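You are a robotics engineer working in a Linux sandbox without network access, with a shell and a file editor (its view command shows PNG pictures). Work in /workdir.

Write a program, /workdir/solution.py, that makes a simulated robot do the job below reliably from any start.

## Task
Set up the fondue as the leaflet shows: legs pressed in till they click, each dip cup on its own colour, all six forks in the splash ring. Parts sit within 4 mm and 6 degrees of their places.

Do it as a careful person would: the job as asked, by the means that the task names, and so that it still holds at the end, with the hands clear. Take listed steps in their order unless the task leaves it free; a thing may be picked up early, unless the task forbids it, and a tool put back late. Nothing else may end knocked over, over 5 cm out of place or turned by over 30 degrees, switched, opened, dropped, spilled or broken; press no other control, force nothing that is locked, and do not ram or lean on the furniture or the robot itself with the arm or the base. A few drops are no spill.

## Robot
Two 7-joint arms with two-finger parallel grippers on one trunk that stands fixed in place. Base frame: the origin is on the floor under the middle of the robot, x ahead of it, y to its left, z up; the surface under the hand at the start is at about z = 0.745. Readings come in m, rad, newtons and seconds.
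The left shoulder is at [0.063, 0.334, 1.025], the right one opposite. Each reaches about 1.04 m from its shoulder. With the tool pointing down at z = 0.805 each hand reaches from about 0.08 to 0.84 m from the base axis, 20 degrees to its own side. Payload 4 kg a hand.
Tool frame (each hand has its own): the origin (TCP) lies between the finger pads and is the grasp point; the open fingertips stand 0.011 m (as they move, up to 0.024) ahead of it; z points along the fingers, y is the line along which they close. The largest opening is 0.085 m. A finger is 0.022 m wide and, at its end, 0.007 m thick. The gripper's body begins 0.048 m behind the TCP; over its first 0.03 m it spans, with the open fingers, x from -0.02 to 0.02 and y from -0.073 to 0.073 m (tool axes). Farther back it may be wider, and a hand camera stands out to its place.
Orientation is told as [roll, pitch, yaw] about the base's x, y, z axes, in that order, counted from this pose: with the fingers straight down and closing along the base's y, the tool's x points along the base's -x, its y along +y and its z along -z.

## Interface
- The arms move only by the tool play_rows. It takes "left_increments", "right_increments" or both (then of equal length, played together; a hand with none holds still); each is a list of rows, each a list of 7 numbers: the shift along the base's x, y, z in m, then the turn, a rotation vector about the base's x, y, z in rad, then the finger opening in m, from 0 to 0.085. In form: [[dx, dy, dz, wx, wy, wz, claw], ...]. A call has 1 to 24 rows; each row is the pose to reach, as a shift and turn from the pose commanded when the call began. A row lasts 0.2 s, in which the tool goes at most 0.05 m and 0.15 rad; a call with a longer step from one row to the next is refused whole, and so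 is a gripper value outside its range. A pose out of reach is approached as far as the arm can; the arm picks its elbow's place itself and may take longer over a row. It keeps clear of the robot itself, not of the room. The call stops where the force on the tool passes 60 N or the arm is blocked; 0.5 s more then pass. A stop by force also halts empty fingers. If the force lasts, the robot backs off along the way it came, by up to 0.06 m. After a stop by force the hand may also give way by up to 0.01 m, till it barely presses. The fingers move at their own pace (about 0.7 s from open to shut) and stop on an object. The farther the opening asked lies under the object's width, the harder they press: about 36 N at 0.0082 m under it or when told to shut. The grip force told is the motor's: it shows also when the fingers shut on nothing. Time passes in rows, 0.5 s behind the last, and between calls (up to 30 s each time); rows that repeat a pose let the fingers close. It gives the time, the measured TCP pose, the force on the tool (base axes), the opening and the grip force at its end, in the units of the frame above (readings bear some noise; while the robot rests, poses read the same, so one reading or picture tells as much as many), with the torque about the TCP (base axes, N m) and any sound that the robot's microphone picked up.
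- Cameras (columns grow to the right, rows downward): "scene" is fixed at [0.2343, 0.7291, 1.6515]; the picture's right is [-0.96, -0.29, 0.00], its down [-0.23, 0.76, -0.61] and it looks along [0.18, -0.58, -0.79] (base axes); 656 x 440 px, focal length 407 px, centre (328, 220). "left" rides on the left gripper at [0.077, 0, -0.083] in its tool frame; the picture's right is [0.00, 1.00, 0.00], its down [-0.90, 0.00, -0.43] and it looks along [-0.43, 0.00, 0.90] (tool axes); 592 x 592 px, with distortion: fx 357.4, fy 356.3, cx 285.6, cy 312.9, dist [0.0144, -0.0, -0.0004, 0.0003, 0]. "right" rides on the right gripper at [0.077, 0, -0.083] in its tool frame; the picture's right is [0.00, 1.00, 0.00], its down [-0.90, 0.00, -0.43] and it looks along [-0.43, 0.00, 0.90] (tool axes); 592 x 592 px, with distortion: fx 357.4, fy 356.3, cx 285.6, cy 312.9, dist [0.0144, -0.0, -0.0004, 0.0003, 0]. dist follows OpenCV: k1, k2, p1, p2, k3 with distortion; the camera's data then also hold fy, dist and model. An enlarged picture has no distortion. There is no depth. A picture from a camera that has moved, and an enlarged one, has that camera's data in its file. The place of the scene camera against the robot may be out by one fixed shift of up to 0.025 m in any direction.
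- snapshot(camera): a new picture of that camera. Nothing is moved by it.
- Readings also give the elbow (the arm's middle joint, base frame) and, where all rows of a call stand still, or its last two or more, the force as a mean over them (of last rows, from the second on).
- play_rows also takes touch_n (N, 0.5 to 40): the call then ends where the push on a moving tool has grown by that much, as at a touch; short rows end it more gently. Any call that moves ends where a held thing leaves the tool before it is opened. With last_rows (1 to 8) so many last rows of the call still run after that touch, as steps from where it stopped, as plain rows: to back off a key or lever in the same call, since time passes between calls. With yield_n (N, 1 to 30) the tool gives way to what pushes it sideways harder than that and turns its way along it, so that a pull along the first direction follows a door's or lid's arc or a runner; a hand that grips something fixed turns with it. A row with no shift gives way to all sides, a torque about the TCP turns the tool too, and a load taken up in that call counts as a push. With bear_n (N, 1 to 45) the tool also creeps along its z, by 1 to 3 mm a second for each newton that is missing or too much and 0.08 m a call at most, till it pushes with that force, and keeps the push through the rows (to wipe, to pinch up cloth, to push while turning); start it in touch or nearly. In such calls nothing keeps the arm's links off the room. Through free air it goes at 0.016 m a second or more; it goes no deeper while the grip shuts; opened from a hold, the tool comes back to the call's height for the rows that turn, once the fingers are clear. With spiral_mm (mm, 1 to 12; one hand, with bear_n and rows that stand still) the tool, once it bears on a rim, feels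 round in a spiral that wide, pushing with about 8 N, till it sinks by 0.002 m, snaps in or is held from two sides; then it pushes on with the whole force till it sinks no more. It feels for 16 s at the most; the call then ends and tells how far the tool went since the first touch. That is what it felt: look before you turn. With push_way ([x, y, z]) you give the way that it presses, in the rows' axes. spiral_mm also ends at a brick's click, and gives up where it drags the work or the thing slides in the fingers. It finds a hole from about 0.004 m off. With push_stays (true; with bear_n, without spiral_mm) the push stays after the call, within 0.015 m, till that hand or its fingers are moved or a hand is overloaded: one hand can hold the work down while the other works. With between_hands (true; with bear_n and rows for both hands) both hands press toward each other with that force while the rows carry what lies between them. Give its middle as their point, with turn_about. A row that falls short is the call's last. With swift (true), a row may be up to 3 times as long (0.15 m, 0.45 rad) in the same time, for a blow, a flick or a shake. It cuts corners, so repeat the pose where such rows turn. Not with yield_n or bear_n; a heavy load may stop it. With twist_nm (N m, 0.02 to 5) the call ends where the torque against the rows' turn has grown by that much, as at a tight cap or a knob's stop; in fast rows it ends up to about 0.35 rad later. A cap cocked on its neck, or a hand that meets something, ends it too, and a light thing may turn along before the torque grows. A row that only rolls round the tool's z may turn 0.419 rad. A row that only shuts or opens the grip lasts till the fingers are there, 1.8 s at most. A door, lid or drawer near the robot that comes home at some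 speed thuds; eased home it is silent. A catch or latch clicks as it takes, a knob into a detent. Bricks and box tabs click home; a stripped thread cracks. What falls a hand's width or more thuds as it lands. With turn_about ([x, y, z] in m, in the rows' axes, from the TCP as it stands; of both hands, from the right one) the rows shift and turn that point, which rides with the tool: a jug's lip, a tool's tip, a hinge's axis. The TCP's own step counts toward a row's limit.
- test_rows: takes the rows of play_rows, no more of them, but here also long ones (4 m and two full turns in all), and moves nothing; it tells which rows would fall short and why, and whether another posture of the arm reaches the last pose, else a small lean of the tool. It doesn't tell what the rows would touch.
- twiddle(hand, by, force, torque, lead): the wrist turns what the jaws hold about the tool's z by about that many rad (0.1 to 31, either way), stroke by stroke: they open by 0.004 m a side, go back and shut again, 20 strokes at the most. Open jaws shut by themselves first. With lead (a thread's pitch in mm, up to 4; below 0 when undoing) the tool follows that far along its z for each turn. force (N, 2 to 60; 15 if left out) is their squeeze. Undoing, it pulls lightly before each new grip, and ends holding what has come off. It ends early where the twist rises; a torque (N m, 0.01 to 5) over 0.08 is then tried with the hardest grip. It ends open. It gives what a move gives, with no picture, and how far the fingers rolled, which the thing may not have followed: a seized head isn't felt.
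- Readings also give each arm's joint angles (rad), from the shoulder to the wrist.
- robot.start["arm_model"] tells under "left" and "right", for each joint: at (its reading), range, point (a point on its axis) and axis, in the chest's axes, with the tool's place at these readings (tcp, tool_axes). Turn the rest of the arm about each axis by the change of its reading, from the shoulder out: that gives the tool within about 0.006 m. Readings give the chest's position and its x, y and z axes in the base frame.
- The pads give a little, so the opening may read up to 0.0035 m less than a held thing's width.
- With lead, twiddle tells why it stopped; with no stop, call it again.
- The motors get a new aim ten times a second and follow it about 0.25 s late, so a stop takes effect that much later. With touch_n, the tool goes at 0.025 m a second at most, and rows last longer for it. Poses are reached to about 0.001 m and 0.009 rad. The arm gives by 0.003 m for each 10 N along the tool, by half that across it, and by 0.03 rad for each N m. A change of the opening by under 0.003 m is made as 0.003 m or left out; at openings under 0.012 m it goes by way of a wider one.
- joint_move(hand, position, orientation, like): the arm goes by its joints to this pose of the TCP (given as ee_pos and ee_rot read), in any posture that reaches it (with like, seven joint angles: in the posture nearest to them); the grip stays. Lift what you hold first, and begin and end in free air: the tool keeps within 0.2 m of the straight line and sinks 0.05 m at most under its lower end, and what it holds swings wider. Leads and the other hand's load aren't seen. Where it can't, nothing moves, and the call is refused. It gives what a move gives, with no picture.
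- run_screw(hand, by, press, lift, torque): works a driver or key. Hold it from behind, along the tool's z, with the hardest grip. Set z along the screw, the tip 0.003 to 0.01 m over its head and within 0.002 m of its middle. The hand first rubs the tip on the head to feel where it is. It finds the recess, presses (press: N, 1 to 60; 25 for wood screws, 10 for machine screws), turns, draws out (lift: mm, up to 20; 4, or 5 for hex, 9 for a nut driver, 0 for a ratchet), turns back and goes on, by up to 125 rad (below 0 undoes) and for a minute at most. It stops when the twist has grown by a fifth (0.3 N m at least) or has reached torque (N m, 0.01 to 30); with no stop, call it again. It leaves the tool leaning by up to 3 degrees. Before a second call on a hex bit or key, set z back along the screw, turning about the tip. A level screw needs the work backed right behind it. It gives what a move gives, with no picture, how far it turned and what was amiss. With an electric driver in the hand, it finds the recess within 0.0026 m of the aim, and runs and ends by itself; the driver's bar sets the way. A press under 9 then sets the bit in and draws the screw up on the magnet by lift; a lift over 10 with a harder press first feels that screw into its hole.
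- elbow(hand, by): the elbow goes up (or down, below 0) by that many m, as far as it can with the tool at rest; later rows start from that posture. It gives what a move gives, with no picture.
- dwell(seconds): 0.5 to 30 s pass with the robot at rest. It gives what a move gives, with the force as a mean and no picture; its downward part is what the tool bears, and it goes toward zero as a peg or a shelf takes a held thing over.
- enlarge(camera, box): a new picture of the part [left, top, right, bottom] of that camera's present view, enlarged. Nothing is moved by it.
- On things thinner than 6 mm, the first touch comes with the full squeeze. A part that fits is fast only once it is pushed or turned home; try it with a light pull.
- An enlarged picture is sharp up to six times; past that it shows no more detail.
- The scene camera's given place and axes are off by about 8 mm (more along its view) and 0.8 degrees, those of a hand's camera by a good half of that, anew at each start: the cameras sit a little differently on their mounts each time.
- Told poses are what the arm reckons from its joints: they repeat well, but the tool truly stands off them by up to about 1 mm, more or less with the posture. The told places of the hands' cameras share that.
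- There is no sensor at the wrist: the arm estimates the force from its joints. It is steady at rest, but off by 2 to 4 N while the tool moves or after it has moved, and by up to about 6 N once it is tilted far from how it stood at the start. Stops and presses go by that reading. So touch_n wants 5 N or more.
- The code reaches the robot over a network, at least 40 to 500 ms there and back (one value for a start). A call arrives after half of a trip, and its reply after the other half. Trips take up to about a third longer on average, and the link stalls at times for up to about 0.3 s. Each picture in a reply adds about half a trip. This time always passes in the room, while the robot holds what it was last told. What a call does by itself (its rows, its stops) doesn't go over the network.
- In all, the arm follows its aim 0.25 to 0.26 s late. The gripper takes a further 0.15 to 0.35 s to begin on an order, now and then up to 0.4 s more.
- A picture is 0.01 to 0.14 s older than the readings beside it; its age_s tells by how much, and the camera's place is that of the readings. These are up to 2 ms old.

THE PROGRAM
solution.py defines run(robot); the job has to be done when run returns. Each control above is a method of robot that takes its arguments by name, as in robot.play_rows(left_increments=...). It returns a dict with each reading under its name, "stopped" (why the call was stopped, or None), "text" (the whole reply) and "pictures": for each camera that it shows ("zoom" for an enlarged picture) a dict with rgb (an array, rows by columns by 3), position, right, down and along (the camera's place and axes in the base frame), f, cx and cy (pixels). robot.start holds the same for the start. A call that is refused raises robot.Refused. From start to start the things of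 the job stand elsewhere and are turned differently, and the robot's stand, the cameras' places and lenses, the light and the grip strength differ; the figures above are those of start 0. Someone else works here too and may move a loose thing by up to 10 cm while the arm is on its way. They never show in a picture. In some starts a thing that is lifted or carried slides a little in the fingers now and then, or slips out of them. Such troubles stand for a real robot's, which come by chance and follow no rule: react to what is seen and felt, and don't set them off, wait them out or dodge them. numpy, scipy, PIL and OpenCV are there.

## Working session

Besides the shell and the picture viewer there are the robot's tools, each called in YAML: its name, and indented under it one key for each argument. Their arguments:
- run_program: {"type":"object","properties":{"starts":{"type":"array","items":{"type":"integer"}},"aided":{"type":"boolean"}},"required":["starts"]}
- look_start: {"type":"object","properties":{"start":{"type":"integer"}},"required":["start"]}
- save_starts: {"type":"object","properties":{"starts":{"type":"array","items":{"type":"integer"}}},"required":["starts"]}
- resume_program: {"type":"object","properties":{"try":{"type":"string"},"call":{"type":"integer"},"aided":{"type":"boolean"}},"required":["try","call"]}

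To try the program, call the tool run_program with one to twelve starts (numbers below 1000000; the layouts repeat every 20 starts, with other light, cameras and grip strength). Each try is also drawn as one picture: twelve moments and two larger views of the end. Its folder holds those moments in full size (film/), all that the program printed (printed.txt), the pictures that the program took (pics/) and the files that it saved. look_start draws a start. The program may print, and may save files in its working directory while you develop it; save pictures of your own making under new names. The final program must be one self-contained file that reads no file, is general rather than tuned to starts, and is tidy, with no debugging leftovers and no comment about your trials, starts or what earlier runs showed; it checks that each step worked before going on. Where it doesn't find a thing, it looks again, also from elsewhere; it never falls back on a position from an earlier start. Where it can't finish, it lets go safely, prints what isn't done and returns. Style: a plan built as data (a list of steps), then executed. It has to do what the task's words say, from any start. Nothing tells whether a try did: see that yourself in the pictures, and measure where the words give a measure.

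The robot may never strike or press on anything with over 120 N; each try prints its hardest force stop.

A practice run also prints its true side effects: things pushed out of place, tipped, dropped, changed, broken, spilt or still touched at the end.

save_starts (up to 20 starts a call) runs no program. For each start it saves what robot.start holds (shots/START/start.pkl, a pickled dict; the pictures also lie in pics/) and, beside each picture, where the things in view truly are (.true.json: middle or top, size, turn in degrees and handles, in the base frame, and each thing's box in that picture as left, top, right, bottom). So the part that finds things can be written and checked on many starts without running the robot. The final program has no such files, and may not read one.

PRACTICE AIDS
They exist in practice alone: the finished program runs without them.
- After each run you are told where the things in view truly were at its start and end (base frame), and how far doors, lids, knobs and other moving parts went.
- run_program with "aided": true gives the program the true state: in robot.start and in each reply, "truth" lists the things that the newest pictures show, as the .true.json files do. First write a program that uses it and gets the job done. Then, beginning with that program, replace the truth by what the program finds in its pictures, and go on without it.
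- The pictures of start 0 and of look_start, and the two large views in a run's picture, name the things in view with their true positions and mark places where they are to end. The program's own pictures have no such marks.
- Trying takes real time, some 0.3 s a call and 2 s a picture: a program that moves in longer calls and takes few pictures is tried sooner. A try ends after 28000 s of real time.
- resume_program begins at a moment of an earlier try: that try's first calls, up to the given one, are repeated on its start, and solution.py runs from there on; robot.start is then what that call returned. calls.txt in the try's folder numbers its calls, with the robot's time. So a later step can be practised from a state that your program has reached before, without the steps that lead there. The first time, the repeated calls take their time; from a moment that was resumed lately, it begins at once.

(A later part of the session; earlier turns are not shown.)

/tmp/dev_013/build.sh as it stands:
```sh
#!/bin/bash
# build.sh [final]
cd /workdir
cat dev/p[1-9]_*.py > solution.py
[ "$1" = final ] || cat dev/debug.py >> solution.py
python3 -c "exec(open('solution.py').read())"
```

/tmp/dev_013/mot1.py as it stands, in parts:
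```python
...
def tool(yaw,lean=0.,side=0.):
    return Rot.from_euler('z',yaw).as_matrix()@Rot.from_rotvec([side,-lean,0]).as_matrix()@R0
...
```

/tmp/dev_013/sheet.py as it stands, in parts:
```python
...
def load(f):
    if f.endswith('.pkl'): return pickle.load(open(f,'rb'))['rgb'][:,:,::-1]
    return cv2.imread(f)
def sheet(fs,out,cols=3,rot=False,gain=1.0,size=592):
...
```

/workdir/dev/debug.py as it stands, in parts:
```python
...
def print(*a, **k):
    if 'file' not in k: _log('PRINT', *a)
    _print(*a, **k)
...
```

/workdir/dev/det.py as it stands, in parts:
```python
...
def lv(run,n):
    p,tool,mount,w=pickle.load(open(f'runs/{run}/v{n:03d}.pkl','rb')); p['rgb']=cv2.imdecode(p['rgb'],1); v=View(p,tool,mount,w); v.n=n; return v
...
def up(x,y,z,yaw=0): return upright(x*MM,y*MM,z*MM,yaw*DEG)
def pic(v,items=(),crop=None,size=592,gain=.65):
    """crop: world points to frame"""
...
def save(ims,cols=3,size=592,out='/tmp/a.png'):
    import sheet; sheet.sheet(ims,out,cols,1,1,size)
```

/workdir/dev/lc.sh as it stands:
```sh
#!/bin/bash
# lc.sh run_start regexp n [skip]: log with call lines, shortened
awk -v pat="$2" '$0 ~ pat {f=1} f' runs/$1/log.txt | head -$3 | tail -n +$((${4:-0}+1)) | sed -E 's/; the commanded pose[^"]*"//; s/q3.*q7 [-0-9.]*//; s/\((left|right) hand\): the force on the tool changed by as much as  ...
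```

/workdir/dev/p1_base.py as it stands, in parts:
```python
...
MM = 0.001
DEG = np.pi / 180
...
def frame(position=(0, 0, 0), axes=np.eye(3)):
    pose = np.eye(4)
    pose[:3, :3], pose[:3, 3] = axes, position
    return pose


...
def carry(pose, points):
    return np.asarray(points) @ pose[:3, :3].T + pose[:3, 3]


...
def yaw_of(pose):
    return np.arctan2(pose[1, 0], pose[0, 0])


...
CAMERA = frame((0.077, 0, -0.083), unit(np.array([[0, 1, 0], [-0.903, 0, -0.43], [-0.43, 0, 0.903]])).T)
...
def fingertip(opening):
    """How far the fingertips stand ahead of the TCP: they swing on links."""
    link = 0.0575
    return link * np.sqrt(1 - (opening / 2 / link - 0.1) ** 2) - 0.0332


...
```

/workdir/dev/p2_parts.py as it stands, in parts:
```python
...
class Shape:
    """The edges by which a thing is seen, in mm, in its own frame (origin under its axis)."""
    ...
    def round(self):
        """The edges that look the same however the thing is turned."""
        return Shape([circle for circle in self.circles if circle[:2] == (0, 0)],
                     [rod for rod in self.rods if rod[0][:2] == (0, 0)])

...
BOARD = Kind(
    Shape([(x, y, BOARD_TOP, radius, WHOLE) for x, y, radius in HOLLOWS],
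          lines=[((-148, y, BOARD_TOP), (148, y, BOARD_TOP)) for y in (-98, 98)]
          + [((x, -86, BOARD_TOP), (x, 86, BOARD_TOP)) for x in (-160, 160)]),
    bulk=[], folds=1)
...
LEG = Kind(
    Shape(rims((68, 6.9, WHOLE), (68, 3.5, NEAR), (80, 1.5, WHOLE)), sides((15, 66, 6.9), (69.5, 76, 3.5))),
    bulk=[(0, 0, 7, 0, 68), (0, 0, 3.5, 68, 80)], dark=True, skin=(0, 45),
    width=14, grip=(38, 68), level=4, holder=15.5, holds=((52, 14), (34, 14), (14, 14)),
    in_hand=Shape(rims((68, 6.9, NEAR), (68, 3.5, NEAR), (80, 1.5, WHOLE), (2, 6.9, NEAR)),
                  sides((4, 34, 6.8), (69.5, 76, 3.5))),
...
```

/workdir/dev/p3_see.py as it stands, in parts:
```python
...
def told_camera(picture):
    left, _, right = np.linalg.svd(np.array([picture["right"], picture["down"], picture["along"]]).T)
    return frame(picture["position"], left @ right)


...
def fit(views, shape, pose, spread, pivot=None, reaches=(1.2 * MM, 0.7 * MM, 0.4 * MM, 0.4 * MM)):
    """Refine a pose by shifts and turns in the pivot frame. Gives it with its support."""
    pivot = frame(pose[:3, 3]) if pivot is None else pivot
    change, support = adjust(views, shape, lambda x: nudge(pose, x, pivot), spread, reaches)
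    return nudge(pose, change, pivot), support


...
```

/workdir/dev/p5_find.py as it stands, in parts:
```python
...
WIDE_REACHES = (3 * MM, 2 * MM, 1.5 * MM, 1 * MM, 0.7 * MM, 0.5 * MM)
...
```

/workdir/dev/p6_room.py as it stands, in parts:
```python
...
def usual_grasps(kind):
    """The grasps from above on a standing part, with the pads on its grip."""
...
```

```bash
cd /workdir; dev/lc.sh 017_start7 'c104 STEP leg 3' 36 3; cat > /tmp/v.py <<'EOF'
import sys; sys.path.insert(0,'dev'); import sheet,cv2,glob
ims=[cv2.imread(glob.glob(f'runs/017_start7/o{n:03d}_*.jpg')[0]) for n in(47,48,49,52,53,54)]
sheet.sheet(ims,'/tmp/a.png',3,1,1,520)
EOF
python3 /tmp/v.py
```

```text
 247.2 c107 locate LEG sure 0.73 d [ 0.4 -0. 0. ] dyaw 0.0 [464.5 36.1 765.5] yaw -36.2 tilt 0.1 [47]
 247.2 c108 . r {'touch_n': 7} [461.5 35.5 827.9] F [-1.1, -0.3, 1.1] w 34.4 
 251.8 c109 . r [461.4 35.5 827.9] F [-1.0, -0.3, 1.0] w 14.0 
 253.4 c110 . r [461.8 35.6 928.6] F [0.0, -0.5, -0.9] w 14.0 
 255.3 c111 . joint r [446.3 8.3 907.6] F [-1.8, -0.4, -0.9] w 14.0 
 256.7 c112 . r [446.3 8.9 853.8] F [-0.3, -0.9, 0.9] w 13.6 
 257.9 c114 load 0.63 0.84 slid [ 3.6 0.6 -0.6] turned deg [-0.2 -0.4 -0. ] foot [ 3.2 0.8 -0.6] [48, 49]
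 257.9 c114 host 0.89 0.90 [483.5 -59.1 745. ] yaw -93.6 tilt 0.0 
 257.9 c115 . r [444.8 11.2 835.7] F [0.2, 0.8, -0.8] w 13.6 
 260.0 c116 . r {'touch_n': 7} [445. 12. 827.7] F [-0.5, 0.6, 0.4] w 13.6 ["stopped in row 6 ]
 261.9 c117 . r [445.1 11.4 853.1] F [-0.1, -0.4, -0.6] w 13.6 
 263.1 c119 load 0.85 0.85 slid [ 0.2 0. -0.3] turned deg [-0.1 -0.1 0. ] foot [ 0.2 0.1 -0.3] [50, 51]
 263.1 c119 host 0.89 0.89 [483.7 -59. 745. ] yaw -93.6 tilt 0.0 
 263.1 c120 . r [444.3 10.7 835. ] F [-0.1, 0.1, -0.4] w 13.6 
 265.2 c121 . r {'touch_n': 7} [444.9 11.2 827.9] F [-0.4, 0.0, 0.0] w 13.6 ["stopped in row 6 ]
 267.1 c122 . r [444.7 11.1 852.9] F [-0.8, -0.5, -0.8] w 13.6 
 268.5 c124 load 0.85 0.85 slid [ 0.4 -0. -0.4] turned deg [ 0.1 -0.2 0. ] foot [ 0.2 -0.1 -0.4] [52, 53]
 268.5 c124 host 0.90 0.91 [483.5 -59.1 745. ] yaw -93.6 tilt 0.0 
 268.5 c125 . r [443.3 11.8 834.9] F [-0.5, 0.6, -0.7] w 13.6 
 270.6 c126 . r {'touch_n': 7} [443.7 12.2 827.9] F [-1.1, -0.6, -0.7] w 13.6 ["stopped in row 5 ]
 272.5 c127 . r {'bear_n': 10, 'spiral_mm': 4} [447.2 9.3 816.1] F [-0.4, 0.3, 0.3] w 13.6 ['the right tool went since the first touch: [0.0033, -0.00
 278.9 c128 . r {'touch_n': 20} [447.9 9.9 807.3] F [-3.2, -3.8, 18.0] w 13.6 ['heard: snap']
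 282.2 c128 let go at [453.3 6.7 755.1] yaw -33.9 tilt 0.8 level 10.1
 282.2 c129 . r [447.8 9.8 807.3] F [0.0, -0.6, 1.6] w 34.4 
 284.0 c130 . r [447.1 9.2 879.9] F [0.2, -0.6, -1.6] w 34.4 
 285.8 c131 inspect LEG True sure 0.83 off [0.3 0.1 0.3] tilt 0.1 [54]
 285.8 c132 . r [447.8 9.7 888.7] F [0.5, -1.1, -0.7] w 34.4 
 287.4 c133 . joint r [ 328.1 -490.3 1140.5] F [-1.9, -0.1, -0.5] w 34.4 
 300.8 c133 PRINT Not done: burner cup, flame regulator, white dip cup, blue dip cup, yellow dip cup, green dip cup, pot ring, pot, splash ring, fork 
 300.8 c133 peak MB 333 cpu 36
```

View /tmp/a.png

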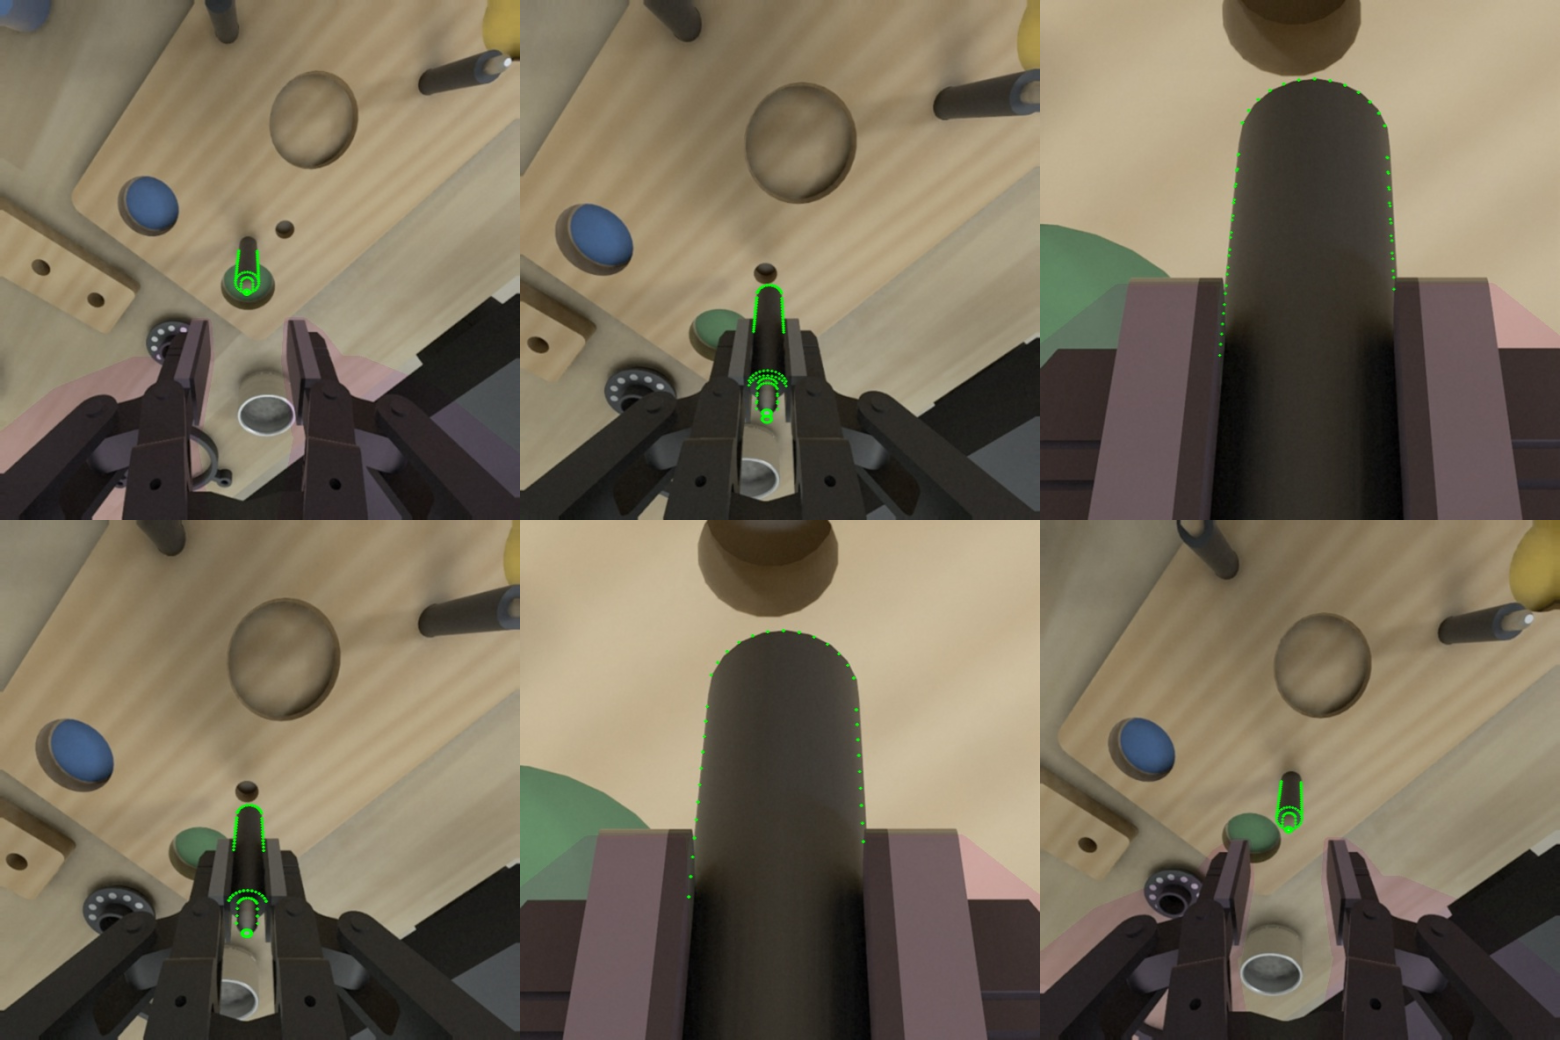

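```bash
cd /workdir; grep " cal " runs/017_start7/log.txt | cut -c12-150; cat > /tmp/v.py <<'EOF'
exec(open('dev/det.py').read())
run='017_start7'
for a,b in((48,49),(52,53),(27,28),(31,32)):
    v,z=lv(run,a),lv(run,b); full=copy(v); full.clear=np.ones_like(v.clear); full.slopes={}
    B,s=fit([v],BOARD.shape,up(483.5,-59.1,745,-93.6),(MM,MM,1e-5,1e-5,1e-5,.005)); B2,s2=fit([v],BOARD.shape,B,(3*MM,3*MM,4*MM,1e-5,1e-5,.005))
    print(a,'tool',v.tool[:3,3]*1e3,'board',B[:3,3]*1e3,round(s,2),B2[:3,3]*1e3,round(s2,2))
    nominal=inverse(usual_grasps(LEG)[0].pose); pivot=v.tool@frame((0,0,fingertip(.014)-.015))
    for dx,dz in((0,0),(2,0),(4,0),(0,3),(0,6),(-2,6),(0,9),(6,-3)):
        p=v.tool@frame((dx*MM,0,dz*MM))@nominal
        q,s=fit([full,z],LEG.in_hand,p,(2*MM,MM,2*MM,.015,.03,1e-5),pivot,WIDE_REACHES[2:]+(.4*MM,))
        t=inverse(v.tool)@q
        print('  ',dx,dz,'foot',(t[:3,3]-nominal[:3,3])*1e3,'top',(carry(t,(0,0,.08))-carry(nominal,(0,0,.08)))*1e3,round(s,2))
EOF
python3 /tmp/v.py
```

```text
cal [482.7 -58.6 745. ] yaw -93.6 tilt 0.0 [array([-2.8,  4.6,  1.7]), array([ -6.6, -13.1,   4. ])] 1.00 1.00 1.00 0.95 0.93 0.99
cal [480.  -58.8 745. ] yaw -93.6 tilt 0.0 [array([  1.5,  -6.6, -11.1]), array([-3.2, -0.8,  2.6])] 1.00 1.00 1.00 1.00 0.28 0.98
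48 tool [445.8   10.35 853.85] board [483.53 -59.06 745.  ] 0.82 [483.47 -58.99 744.68] 0.88
   0 0 foot [ 3.54  0.33 -1.42] top [ 2.19 -0.   -1.41] 0.65
   2 0 foot [ 3.13  0.34 -0.92] top [ 4.23 -0.09 -0.91] 0.85
   4 0 foot [ 3.23  0.33 -1.13] top [ 4.46 -0.09 -1.12] 0.85
   0 3 foot [ 2.87  0.34 -0.36] top [ 3.64 -0.1  -0.36] 0.84
   0 6 foot [0.85 0.35 3.42] top [ 3.07 -0.09  3.45] 0.52
   -2 6 foot [2.56 0.33 0.3 ] top [ 2.91 -0.1   0.3 ] 0.84
   0 9 foot [-0.72 -0.12  6.36] top [1.2  0.01 6.38] 0.44
   6 -3 foot [ 3.53  0.35 -1.77] top [ 5.12 -0.08 -1.75] 0.86
52 tool [444.1   12.61 852.4 ] board [483.51 -59.07 745.  ] 0.83 [483.45 -58.99 744.59] 0.92
   0 0 foot [ 3.38  0.33 -1.01] top [ 1.7  -0.25 -0.99] 0.61
   2 0 foot [ 3.15  0.32 -0.89] top [ 4.17 -0.09 -0.88] 0.85
   4 0 foot [ 3.22  0.33 -1.04] top [ 4.33 -0.09 -1.03] 0.84
   0 3 foot [ 2.92  0.3  -0.4 ] top [ 3.65 -0.1  -0.4 ] 0.84
   0 6 foot [1.35 0.25 2.35] top [ 4.55 -0.08  2.41] 0.6
   -2 6 foot [2.6  0.3  0.27] top [ 2.91 -0.09  0.28] 0.83
   0 9 foot [-1.27 -0.08  7.29] top [ 2.69 -0.03  7.39] 0.47
   6 -3 foot [ 3.45  0.34 -1.54] top [ 4.86 -0.09 -1.53] 0.85
27 tool [ 441.29 -121.72  853.97] board [482.12 -57.96 745.  ] 0.92 [482.08 -57.96 745.11] 0.94
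   0 0 foot [0.27 0.62 0.29] top [0.54 0.85 0.29] 0.67
   2 0 foot [ 0.39  0.61 -0.03] top [ 0.85  0.82 -0.03] 0.75
   4 0 foot [2.77 0.5  1.35] top [3.11 0.68 1.35] 0.47
   0 3 foot [-0.72  0.68  2.35] top [1.03 0.75 2.37] 0.46
   0 6 foot [-1.34  0.65  3.47] top [ 2.05 -0.11  3.54] 0.54
   -2 6 foot [-1.57  0.74  4.33] top [-0.3   0.94  4.34] 0.45
   0 9 foot [1.49 0.58 8.38] top [1.48 0.39 8.38] 0.35
   6 -3 foot [3.12 0.47 0.27] top [4.04 0.62 0.28] 0.43
31 tool [557.86 -62.57 853.6 ] board [482.18 -58.69 745.  ] 0.93 [482.18 -58.69 745.  ] 0.92
   0 0 foot [ 0.03  0.54 -0.23] top [ 0.22  0.81 -0.22] 0.66
   2 0 foot [ 0.09  0.51 -0.77] top [ 3.67  0.72 -0.69] 0.62
   4 0 foot [2.34 0.46 1.9 ] top [1.87 0.46 1.9 ] 0.42
   0 3 foot [-0.91  0.58  1.55] top [2.46 0.59 1.62] 0.5
   0 6 foot [1.38 0.44 4.37] top [0.98 0.58 4.37] 0.44
   -2 6 foot [-2.09  0.66  4.34] top [ 0.29 -0.26  4.38] 0.48
   0 9 foot [0.89 0.39 7.27] top [2.04 0.76 7.28] 0.43
   6 -3 foot [2.87 0.34 0.41] top [2.44 0.8  0.41] 0.44
```

```bash
cd /workdir; cat > /tmp/v.py <<'EOF'
exec(open('dev/det.py').read())
run='017_start7'; ims=[]
nominal=inverse(usual_grasps(LEG)[0].pose)
tips=Shape(lines=[((x,s*7,fingertip(.014)*1e3),(x,s*14,fingertip(.014)*1e3)) for s in(1,-1) for x in(11,)]+[((11,s*7,fingertip(.014)*1e3),(11,s*7,0)) for s in(1,-1)])
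for n,B in((49,up(483.5,-59.1,745,-93.6)),(53,up(483.5,-59.1,745,-93.6)),(32,up(482.18,-58.69,745,-93.6))):
    z=lv(run,n); ims.append(pic(z,[(BOARD.shape,B),(LEG.in_hand,z.tool@nominal),(tips,z.tool)],size=520))
    print(z.focal,z.centre,z.size,z.picture.get('age_s'))
save(ims,3,520)
EOF
python3 /tmp/v.py
```

```text
[2110.7 2110.7] [323.2  22.9] (592, 592) 0.104
[2110.7 2110.7] [311.2  58.4] (592, 592) 0.109
[2110.7 2110.7] [228.7 170.9] (592, 592) 0.099Traceback (most recent call last):
  File "/tmp/v.py", line 8, in <module>
    save(ims,3,520)
    ~~~~^^^^^^^^^^^
  File "<string>", line 31, in save
ModuleNotFoundError: No module named 'sheet'
```

View /tmp/a.png

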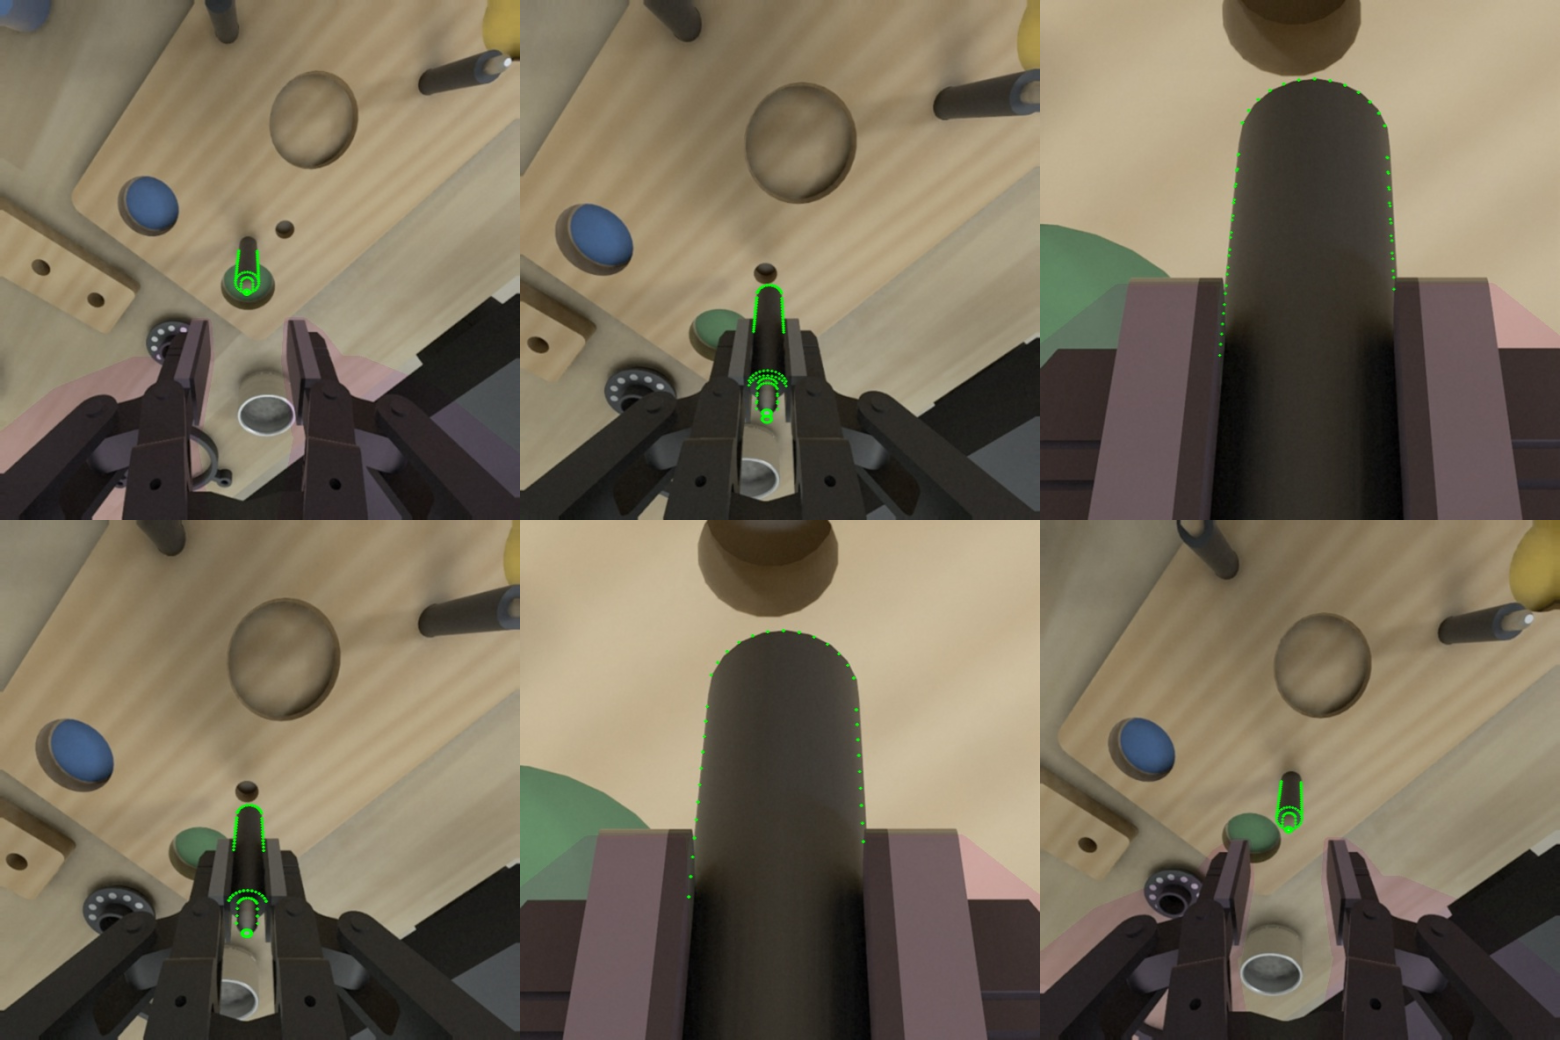

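```bash
cd /workdir; sed -i "1s/.*/import pickle,time,json,sys,glob; sys.path.insert(0,'dev')/" dev/det.py; python3 /tmp/v.py >/dev/null && echo ok
```

```text
ok
```

View /tmp/a.png

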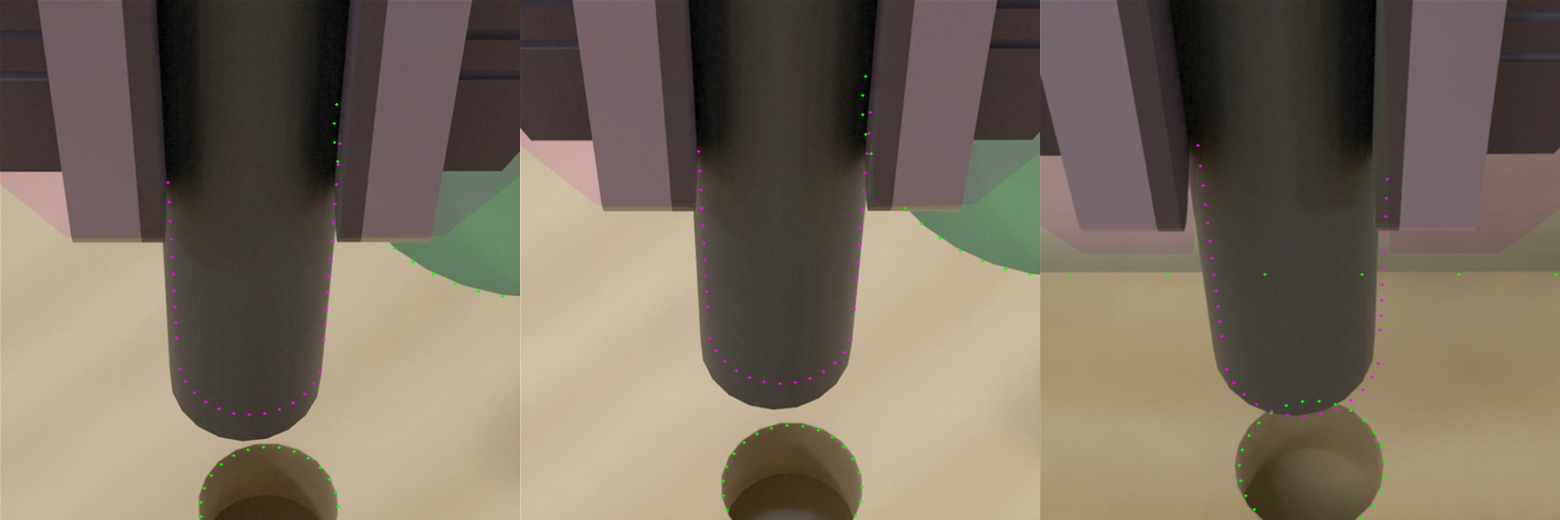

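```bash
cd /workdir; cat > /tmp/v.py <<'EOF'
exec(open('dev/det.py').read())
import re
for run in sys.argv[1:]:
  last=None; k=0
  for l in open(f'runs/{run}/log.txt'):
    m=re.search(r' \. \w+ (l|r) .*?\[(.*?)\] F',l)
    if m: last=(m[1],np.array(m[2].split(),float))
    m=re.search(r'locate .*\[(\d+)\]$',l.strip())
    if m:
        p,tool,mount,w=pickle.load(open(f'runs/{run}/v{int(m[1]):03d}.pkl','rb'))
        tc=told_camera(p)@inverse(CAMERA)
        k+=1
        if last[0]=='r' or k<4: print(run,m[1],last[0],'tool-raw',tool[:3,3]*1e3-last[1],'told-raw',tc[:3,3]*1e3-last[1],'yaw %.0f'%(yaw_of(tool)/DEG))
EOF
python3 /tmp/v.py 017_start7 016_start24 016_start27; python3 - <<'EOF'
import json,glob
for s in('017_start7','016_start24'):
    print(open(f'/workdir/runs/{s}/pics/000_right.json').read()[:330].replace('\n','').replace('  ',''))
EOF
head -3 runs/017_start7/log.txt; head -3 runs/017_start7/calls.txt | cut -c1-300
```

```text
017_start7 26 l tool-raw [ 0.06 -0.14  0.38] told-raw [-1.1   1.67 -1.49] yaw -165
017_start7 30 l tool-raw [-0.21 -0.74  0.03] told-raw [-1.37  1.07 -1.83] yaw -165
017_start7 34 l tool-raw [ 0.11 -0.72  0.26] told-raw [-1.05  1.09 -1.6 ] yaw -165
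017_start7 47 r tool-raw [-0.38  2.16 -0.31] told-raw [-1.95  2.41 -4.59] yaw -51
016_start24 26 l tool-raw [ 0.36 -0.41 -0.17] told-raw [-0.3   1.73 -1.81] yaw -135
016_start24 29 l tool-raw [-0.47  0.31 -0.09] told-raw [-1.13  2.44 -1.73] yaw -152
016_start24 32 l tool-raw [0.49 0.39 0.06] told-raw [-0.16  2.52 -1.58] yaw -150
016_start24 44 r tool-raw [1.66 0.68 0.05] told-raw [-0.47  0.82 -1.28] yaw 15
016_start24 61 r tool-raw [1.75 0.02 0.35] told-raw [-0.38  0.16 -0.98] yaw -18
016_start24 71 r tool-raw [0.51 0.58 0.11] told-raw [-1.62  0.72 -1.22] yaw 135
016_start24 75 r tool-raw [ 0.44  1.01 -0.5 ] told-raw [-1.69  1.16 -1.83] yaw 105
016_start24 84 r tool-raw [1.13 1.07 0.47] told-raw [-1.    1.21 -0.86] yaw 60
016_start24 88 r tool-raw [ 0.54  1.06 -0.21] told-raw [-1.59  1.21 -1.54] yaw 120
016_start24 92 r tool-raw [ 0.17  0.62 -0.45] told-raw [-1.96  0.76 -1.77] yaw 150
016_start24 96 r tool-raw [ 1.01  0.84 -0.03] told-raw [-1.12  0.98 -1.36] yaw 60
016_start24 100 r tool-raw [1.42 1.33 0.12] told-raw [-0.71  1.48 -1.21] yaw 60
016_start27 26 l tool-raw [-0.   -0.22  0.41] told-raw [-1.82 -0.85 -1.12] yaw 180
016_start27 29 l tool-raw [ 0.04 -0.54  0.06] told-raw [-1.78 -1.16 -1.48] yaw -166
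016_start27 32 l tool-raw [ 0.17  0.13 -0.07] told-raw [-1.65 -0.49 -1.6 ] yaw -165
016_start27 44 r tool-raw [ 0.4  -0.43 -0.07] told-raw [ 0.56 -1.43 -0.81] yaw 150
016_start27 47 r tool-raw [-0.26 -0.08  0.18] told-raw [-0.1  -1.09 -0.56] yaw 165
016_start27 53 r tool-raw [-0.26  0.07 -0.23] told-raw [-0.1  -0.93 -0.98] yaw 165
016_start27 59 r tool-raw [ 0.07 -0.27  0.24] told-raw [ 0.23 -1.27 -0.5 ] yaw 162
016_start27 69 r tool-raw [-0.63 -0.48  0.26] told-raw [-0.47 -1.48 -0.49] yaw 135
016_start27 73 r tool-raw [-0.11 -0.17  0.3 ] told-raw [ 0.05 -1.17 -0.44] yaw 120
016_start27 77 r tool-raw [-0.2   0.17  0.15] told-raw [-0.05 -0.83 -0.6 ] yaw 135
016_start27 81 r tool-raw [-0.14  0.2  -0.17] told-raw [ 0.02 -0.8  -0.91] yaw 120
016_start27 85 r tool-raw [ 0.15 -0.15  0.55] told-raw [ 0.31 -1.15 -0.19] yaw 30
016_start27 89 r tool-raw [-0.66 -0.61 -0.42] told-raw [-0.5  -1.61 -1.17] yaw 60
{"position": [0.3683, -0.3654, 1.2003], "right": [-0.0019, 1.0, 0.0005], "down": [0.9022, 0.0015, 0.4313], "along": [0.4313, 0.0013, -0.9022], "f": 357.4, "cx": 285.6, "cy": 312.9, "fy": 356.3, "dist": [0.0144, -0.0, -0.0004, 0.0003, 0], "model": "radial", "age_s": 0.086}
{"position": [0.3484, -0.17, 1.2245], "right": [0.001, 1.0, 0.0002], "down": [0.903, -0.001, 0.4296], "along": [0.4296, -0.0002, -0.903], "f": 357.4, "cx": 285.6, "cy": 312.9, "fy": 356.3, "dist": [0.0144, -0.0, -0.0004, 0.0003, 0], "model": "radial", "age_s": 0.037}
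   0.0 c1      . play_ r  [ 444.3 -365.6 1121.7] F [0.0, -0.1, 0.0] w 85.2 q3 1.169 q7 -2.759 
   0.9 c2      . joint r  [ 330.4 -330.2 1139.8] F [-0.6, 0.8, -1.2] w 85.2 q3 0.026 q7 2.742 
  17.6 c3      . play_ l  [ 371.3   58.9 1144.9] F [2.1, -0.4, 0.8] w 85.2 q3 -0.093 q7 2.407 
1 0.9 s play_rows
2 17.6 s joint_move
3 18.6 s play_rows
```

```bash
cd /workdir; wc -l dev/p*.py; cat dev/build.sh; cat dev/debug.py
```

```text
  131 dev/p1_base.py
  162 dev/p2_parts.py
  210 dev/p3_see.py
  139 dev/p4_arm.py
  170 dev/p5_find.py
  103 dev/p5b_stray.py
  328 dev/p6_room.py
  465 dev/p7_job.py
   59 dev/plansim.py
 1767 total
#!/bin/bash
# build.sh [final]
cd /workdir
cat $(LC_ALL=C ls dev/p[1-9]*.py) > solution.py
[ "$1" = final ] || cat dev/debug.py >> solution.py
python3 -c "exec(open('solution.py').read())"

# ================================================================ development hooks
import pickle as _pk, time as _time, os as _os
np.set_printoptions(suppress=True, precision=1, linewidth=250)
_LOG = []; _J = []; _N = [0]; _FITS = []; _CALLS = [0]
def _log(*a):
    if not _LOG: _LOG.append(open('log.txt', 'w', buffering=1))
    print(f"{_J[0].readings['time']:6.1f} c{_CALLS[0]}" if _J else '', *a, file=_LOG[0])
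def _p(pose): return f"{pose[:3,3]*1e3} yaw {yaw_of(pose)/DEG:.1f} tilt {tilt_of(pose)/DEG:.1f}"
_KN = {v: k for k, v in list(globals().items()) if isinstance(v, Kind)}
class _Robot:
    def __init__(s, r): s._r = r; s.start = r.start; s.Refused = r.Refused
    def __getattr__(s, name):
        def f(**kw):
            _CALLS[0] += 1
            try: r = getattr(s._r, name)(**kw)
            except s._r.Refused as e: _log('   REFUSED', name, e); raise
            if name in ('snapshot', 'enlarge'): return r
            h = kw.get('hand') or ('left' if 'left_increments' in kw else 'right')
            extra = [l[:150] for l in r['text'].split('\n') if l and not l.startswith(('hardest', 'stops so', 'left_', 'right_', 'chest', 'time', 'left joints', 'right joints'))]
            opts = {k: v for k, v in kw.items() if k.endswith(('_n', '_mm'))}
            _log('     .', name[:5], h[0], opts or '', np.array(r[h + '_ee_pos']) * 1e3, 'F', r[h + '_contact_force'], 'w', round(r[h + '_gripper_width'] * 1e3, 1), 'q3', r[h + '_joint angles'][2], 'q7', r[h + '_joint angles'][6], extra or '')
            return r
        return f
def _wrap(owner, name, after):
    f = owner[name] if isinstance(owner, dict) else getattr(owner, name)
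    def g(*a, **k):
        _FITS.clear(); t = _time.process_time()
        r = f(*a, **k)
        after(r, _time.process_time() - t, *a, **k); _FITS.clear()
        return r
    if isinstance(owner, dict): owner[name] = g
    else: setattr(owner, name, g)
_fit = fit
def fit(views, shape, pose, *a, **k):
    r = _fit(views, shape, pose, *a, **k); _FITS.append((views, shape, *r)); return r
_view_of = Arm.view_of
def _vo(self, picture):
    v = _view_of(self, picture); _N[0] += 1; v.n = _N[0]
    _os.makedirs('v', exist_ok=True)
    _pk.dump((dict(picture, rgb=cv2.imencode('.jpg', picture['rgb'], [cv2.IMWRITE_JPEG_QUALITY, 97, cv2.IMWRITE_JPEG_SAMPLING_FACTOR, cv2.IMWRITE_JPEG_SAMPLING_FACTOR_444])[1]), v.tool, self.mount, self.width), open(f'v{v.n:03d}.pkl', 'wb'))
    return v
Arm.view_of = _vo
def _draw(tag, fits):
    ims = {}
    for views, shape, pose, sup in fits:
        for v in views[:4]:
            if v.n not in ims:
                im = np.clip(255 * (np.clip(v.image, 0, 255) / 255) ** .7, 0, 255); im[v.clear < 1] *= (1, .88, 1.); ims[v.n] = np.ascontiguousarray(im.astype(np.uint8)[:, :, ::-1])
            U = v.project(shape.outline(carry(inverse(pose), v.camera[:3, 3]))[0][0], pose)
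            for u in U[v.shows(U)]: cv2.circle(ims[v.n], tuple((u * 16).astype(int)), 16, (0, 255, 0), -1, cv2.LINE_AA, 4)
    for n, im in ims.items(): cv2.imwrite(f'o{n:03d}_{tag}.jpg', im[::-1, ::-1])
    return list(ims)
def _sup(): return ' '.join(f'{f[3]:.2f}' for f in _FITS)
_locate = locate; _QUIET = [0]
def locate(views, kind, pose, span, twist=0.0):
    r = _locate(views, kind, pose, span, twist)
    if len(views) == 1 and span > 3.5 * MM and not _QUIET[0]:
        _log('   locate', _KN[kind], 'sure %.2f' % r[1], 'd', (r[0][:3, 3] - pose[:3, 3]) * 1e3, 'dyaw %.1f' % (wrap(yaw_of(r[0]) - yaw_of(pose)) / DEG), _p(r[0]), _draw('loc', _FITS[-1:]))
    return r
_wrap(globals(), 'calibrate', lambda r, t, *a: _log('cal', _p(r[1]), [1e3 * x for x in difference(inverse(CAMERA) @ r[0], np.eye(4))], _sup()))
_wrap(globals(), 'find_leaflet', lambda r, t, *a: _log('leaflet', _p(r), _sup(), '%.1fs' % t))
def _t(x): return f"{_KN[x.kind][:3]}{x.colour[:1]}({x.pose[0,3]*1e3:.0f},{x.pose[1,3]*1e3:.0f} s{x.sureness:.2f}{' FALLEN' if x.fallen else ''})"
_wrap(Job, 'find_standing', lambda r, t, s, v: _log('STOCK %.1fs' % t, v[0].n, v[-1].n, 'new:', *map(_t, r), '| old:', *[_t(x) for x in s.room.loose if x not in r]))
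def _mv(m):
    a, b = m.thing.pose @ m.grasp.pose, m.goal @ m.grasp.pose
    return f"{m.arm.name} cost {m.cost:.1f} lean {np.arccos(min(1,-a[2,2]))/DEG:.0f}->{np.arccos(min(1,-b[2,2]))/DEG:.0f} w {m.grasp.width*1e3:.0f} {'seat' if m.to_seat else 'OPEN'} {_p(m.goal)}"
_wrap(Job, 'choose', lambda r, t, s, step, things: _log('STEP', step.name, '%.1fs' % t, _p(r.thing.pose), _mv(r)))
_wrap(globals(), 'however_it_lies', lambda r, t, v, sort, place: _log('   lies', len(v), 'views', v[0].n, '%.1fs' % t, place * 1e3, '->', r.middle * 1e3, 'yaw %.0f tilt %.1f sure %.2f' % (yaw_of(r.pose) / DEG, tilt_of(r.pose) / DEG, r.sureness), _draw('lies', _FITS[-1:]) if len(v) < 5 else ''))
_ml = Job.measure_load
def _measure_load(s, arm, view):
    _FITS.clear(); before = s.load.pose; r = _ml(s, arm, view); d = s.load.pose @ inverse(before)
    c = np.array([0, 0, fingertip(arm.width) - np.ptp(s.load.kind.grip) / 2 * MM])
    _log('   load', _sup(), 'slid', (carry(d, c) - c) * 1e3, 'turned deg', difference(d, np.eye(4))[1] / DEG, 'foot', (s.load.pose[:3, 3] - before[:3, 3]) * 1e3, _draw('load', _FITS))
    return r
Job.measure_load = _measure_load
_wrap(Job, 'measure_host', lambda r, t, s, step, view: _log('   host', _sup(), _p(s.room.placed[step.host].pose), _draw('host', _FITS) if step.kind is FORK else ''))
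_lg = Job.let_go
def _let_go(s, arm, *a):
    _log('   let go at', _p(arm.pose @ s.load.pose), 'level %.1f' % (((arm.pose @ s.load.pose)[2, 3] - TABLE) * 1e3)); return _lg(s, arm, *a)
Job.let_go = _let_go
_in = Job.measure
def _measure(s, views, thing, *twist):
    _QUIET[0] = 1; _FITS.clear(); before = thing.pose; r = _in(s, views, thing, *twist); _QUIET[0] = 0; k = thing.kind
    st = [t for t in PLAN if t.sort == thing.sort and t.host in s.room.placed]
    seat = s.room.seat_near(st[0], thing.pose) if st else None
    near = seat is not None and gap(seat, thing.pose) < .02
    if near or not r or len(views) == 1:
        ref = seat if near else before
        _log('   inspect' if len(views) == 1 else '   INSPECT4' if len(views) < 5 else '     review', _KN[k], thing.colour, r, 'sure %.2f' % thing.sureness, 'off', carry(thing.pose - ref, (0, 0, k.top / 2)) * 1e3, 'dyaw %.1f' % (wrap(yaw_of(thing.pose) - yaw_of(ref), 2 * np.pi / k.folds) / DEG) if k.folds else '', 'tilt %.1f' % (tilt_of(thing.pose) / DEG), _draw('insp', _FITS[-1:]) if len(views) < 5 else '')
    _FITS.clear()
    return r
Job.measure = _measure
_ji = Job.__init__
def _init(s, robot): _ji(s, robot); _J[:] = [s]
Job.__init__ = _init
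_print = print
def print(*a, **k):
    if 'file' not in k: _log('PRINT', *a)
    _print(*a, **k)
_run = run
def run(robot):
    try: _run(_Robot(robot))
    except Exception:
        import traceback; _log(traceback.format_exc()); raise
    import resource; _log('peak MB', resource.getrusage(resource.RUSAGE_SELF).ru_maxrss // 1000, 'cpu', round(_time.process_time()))
```

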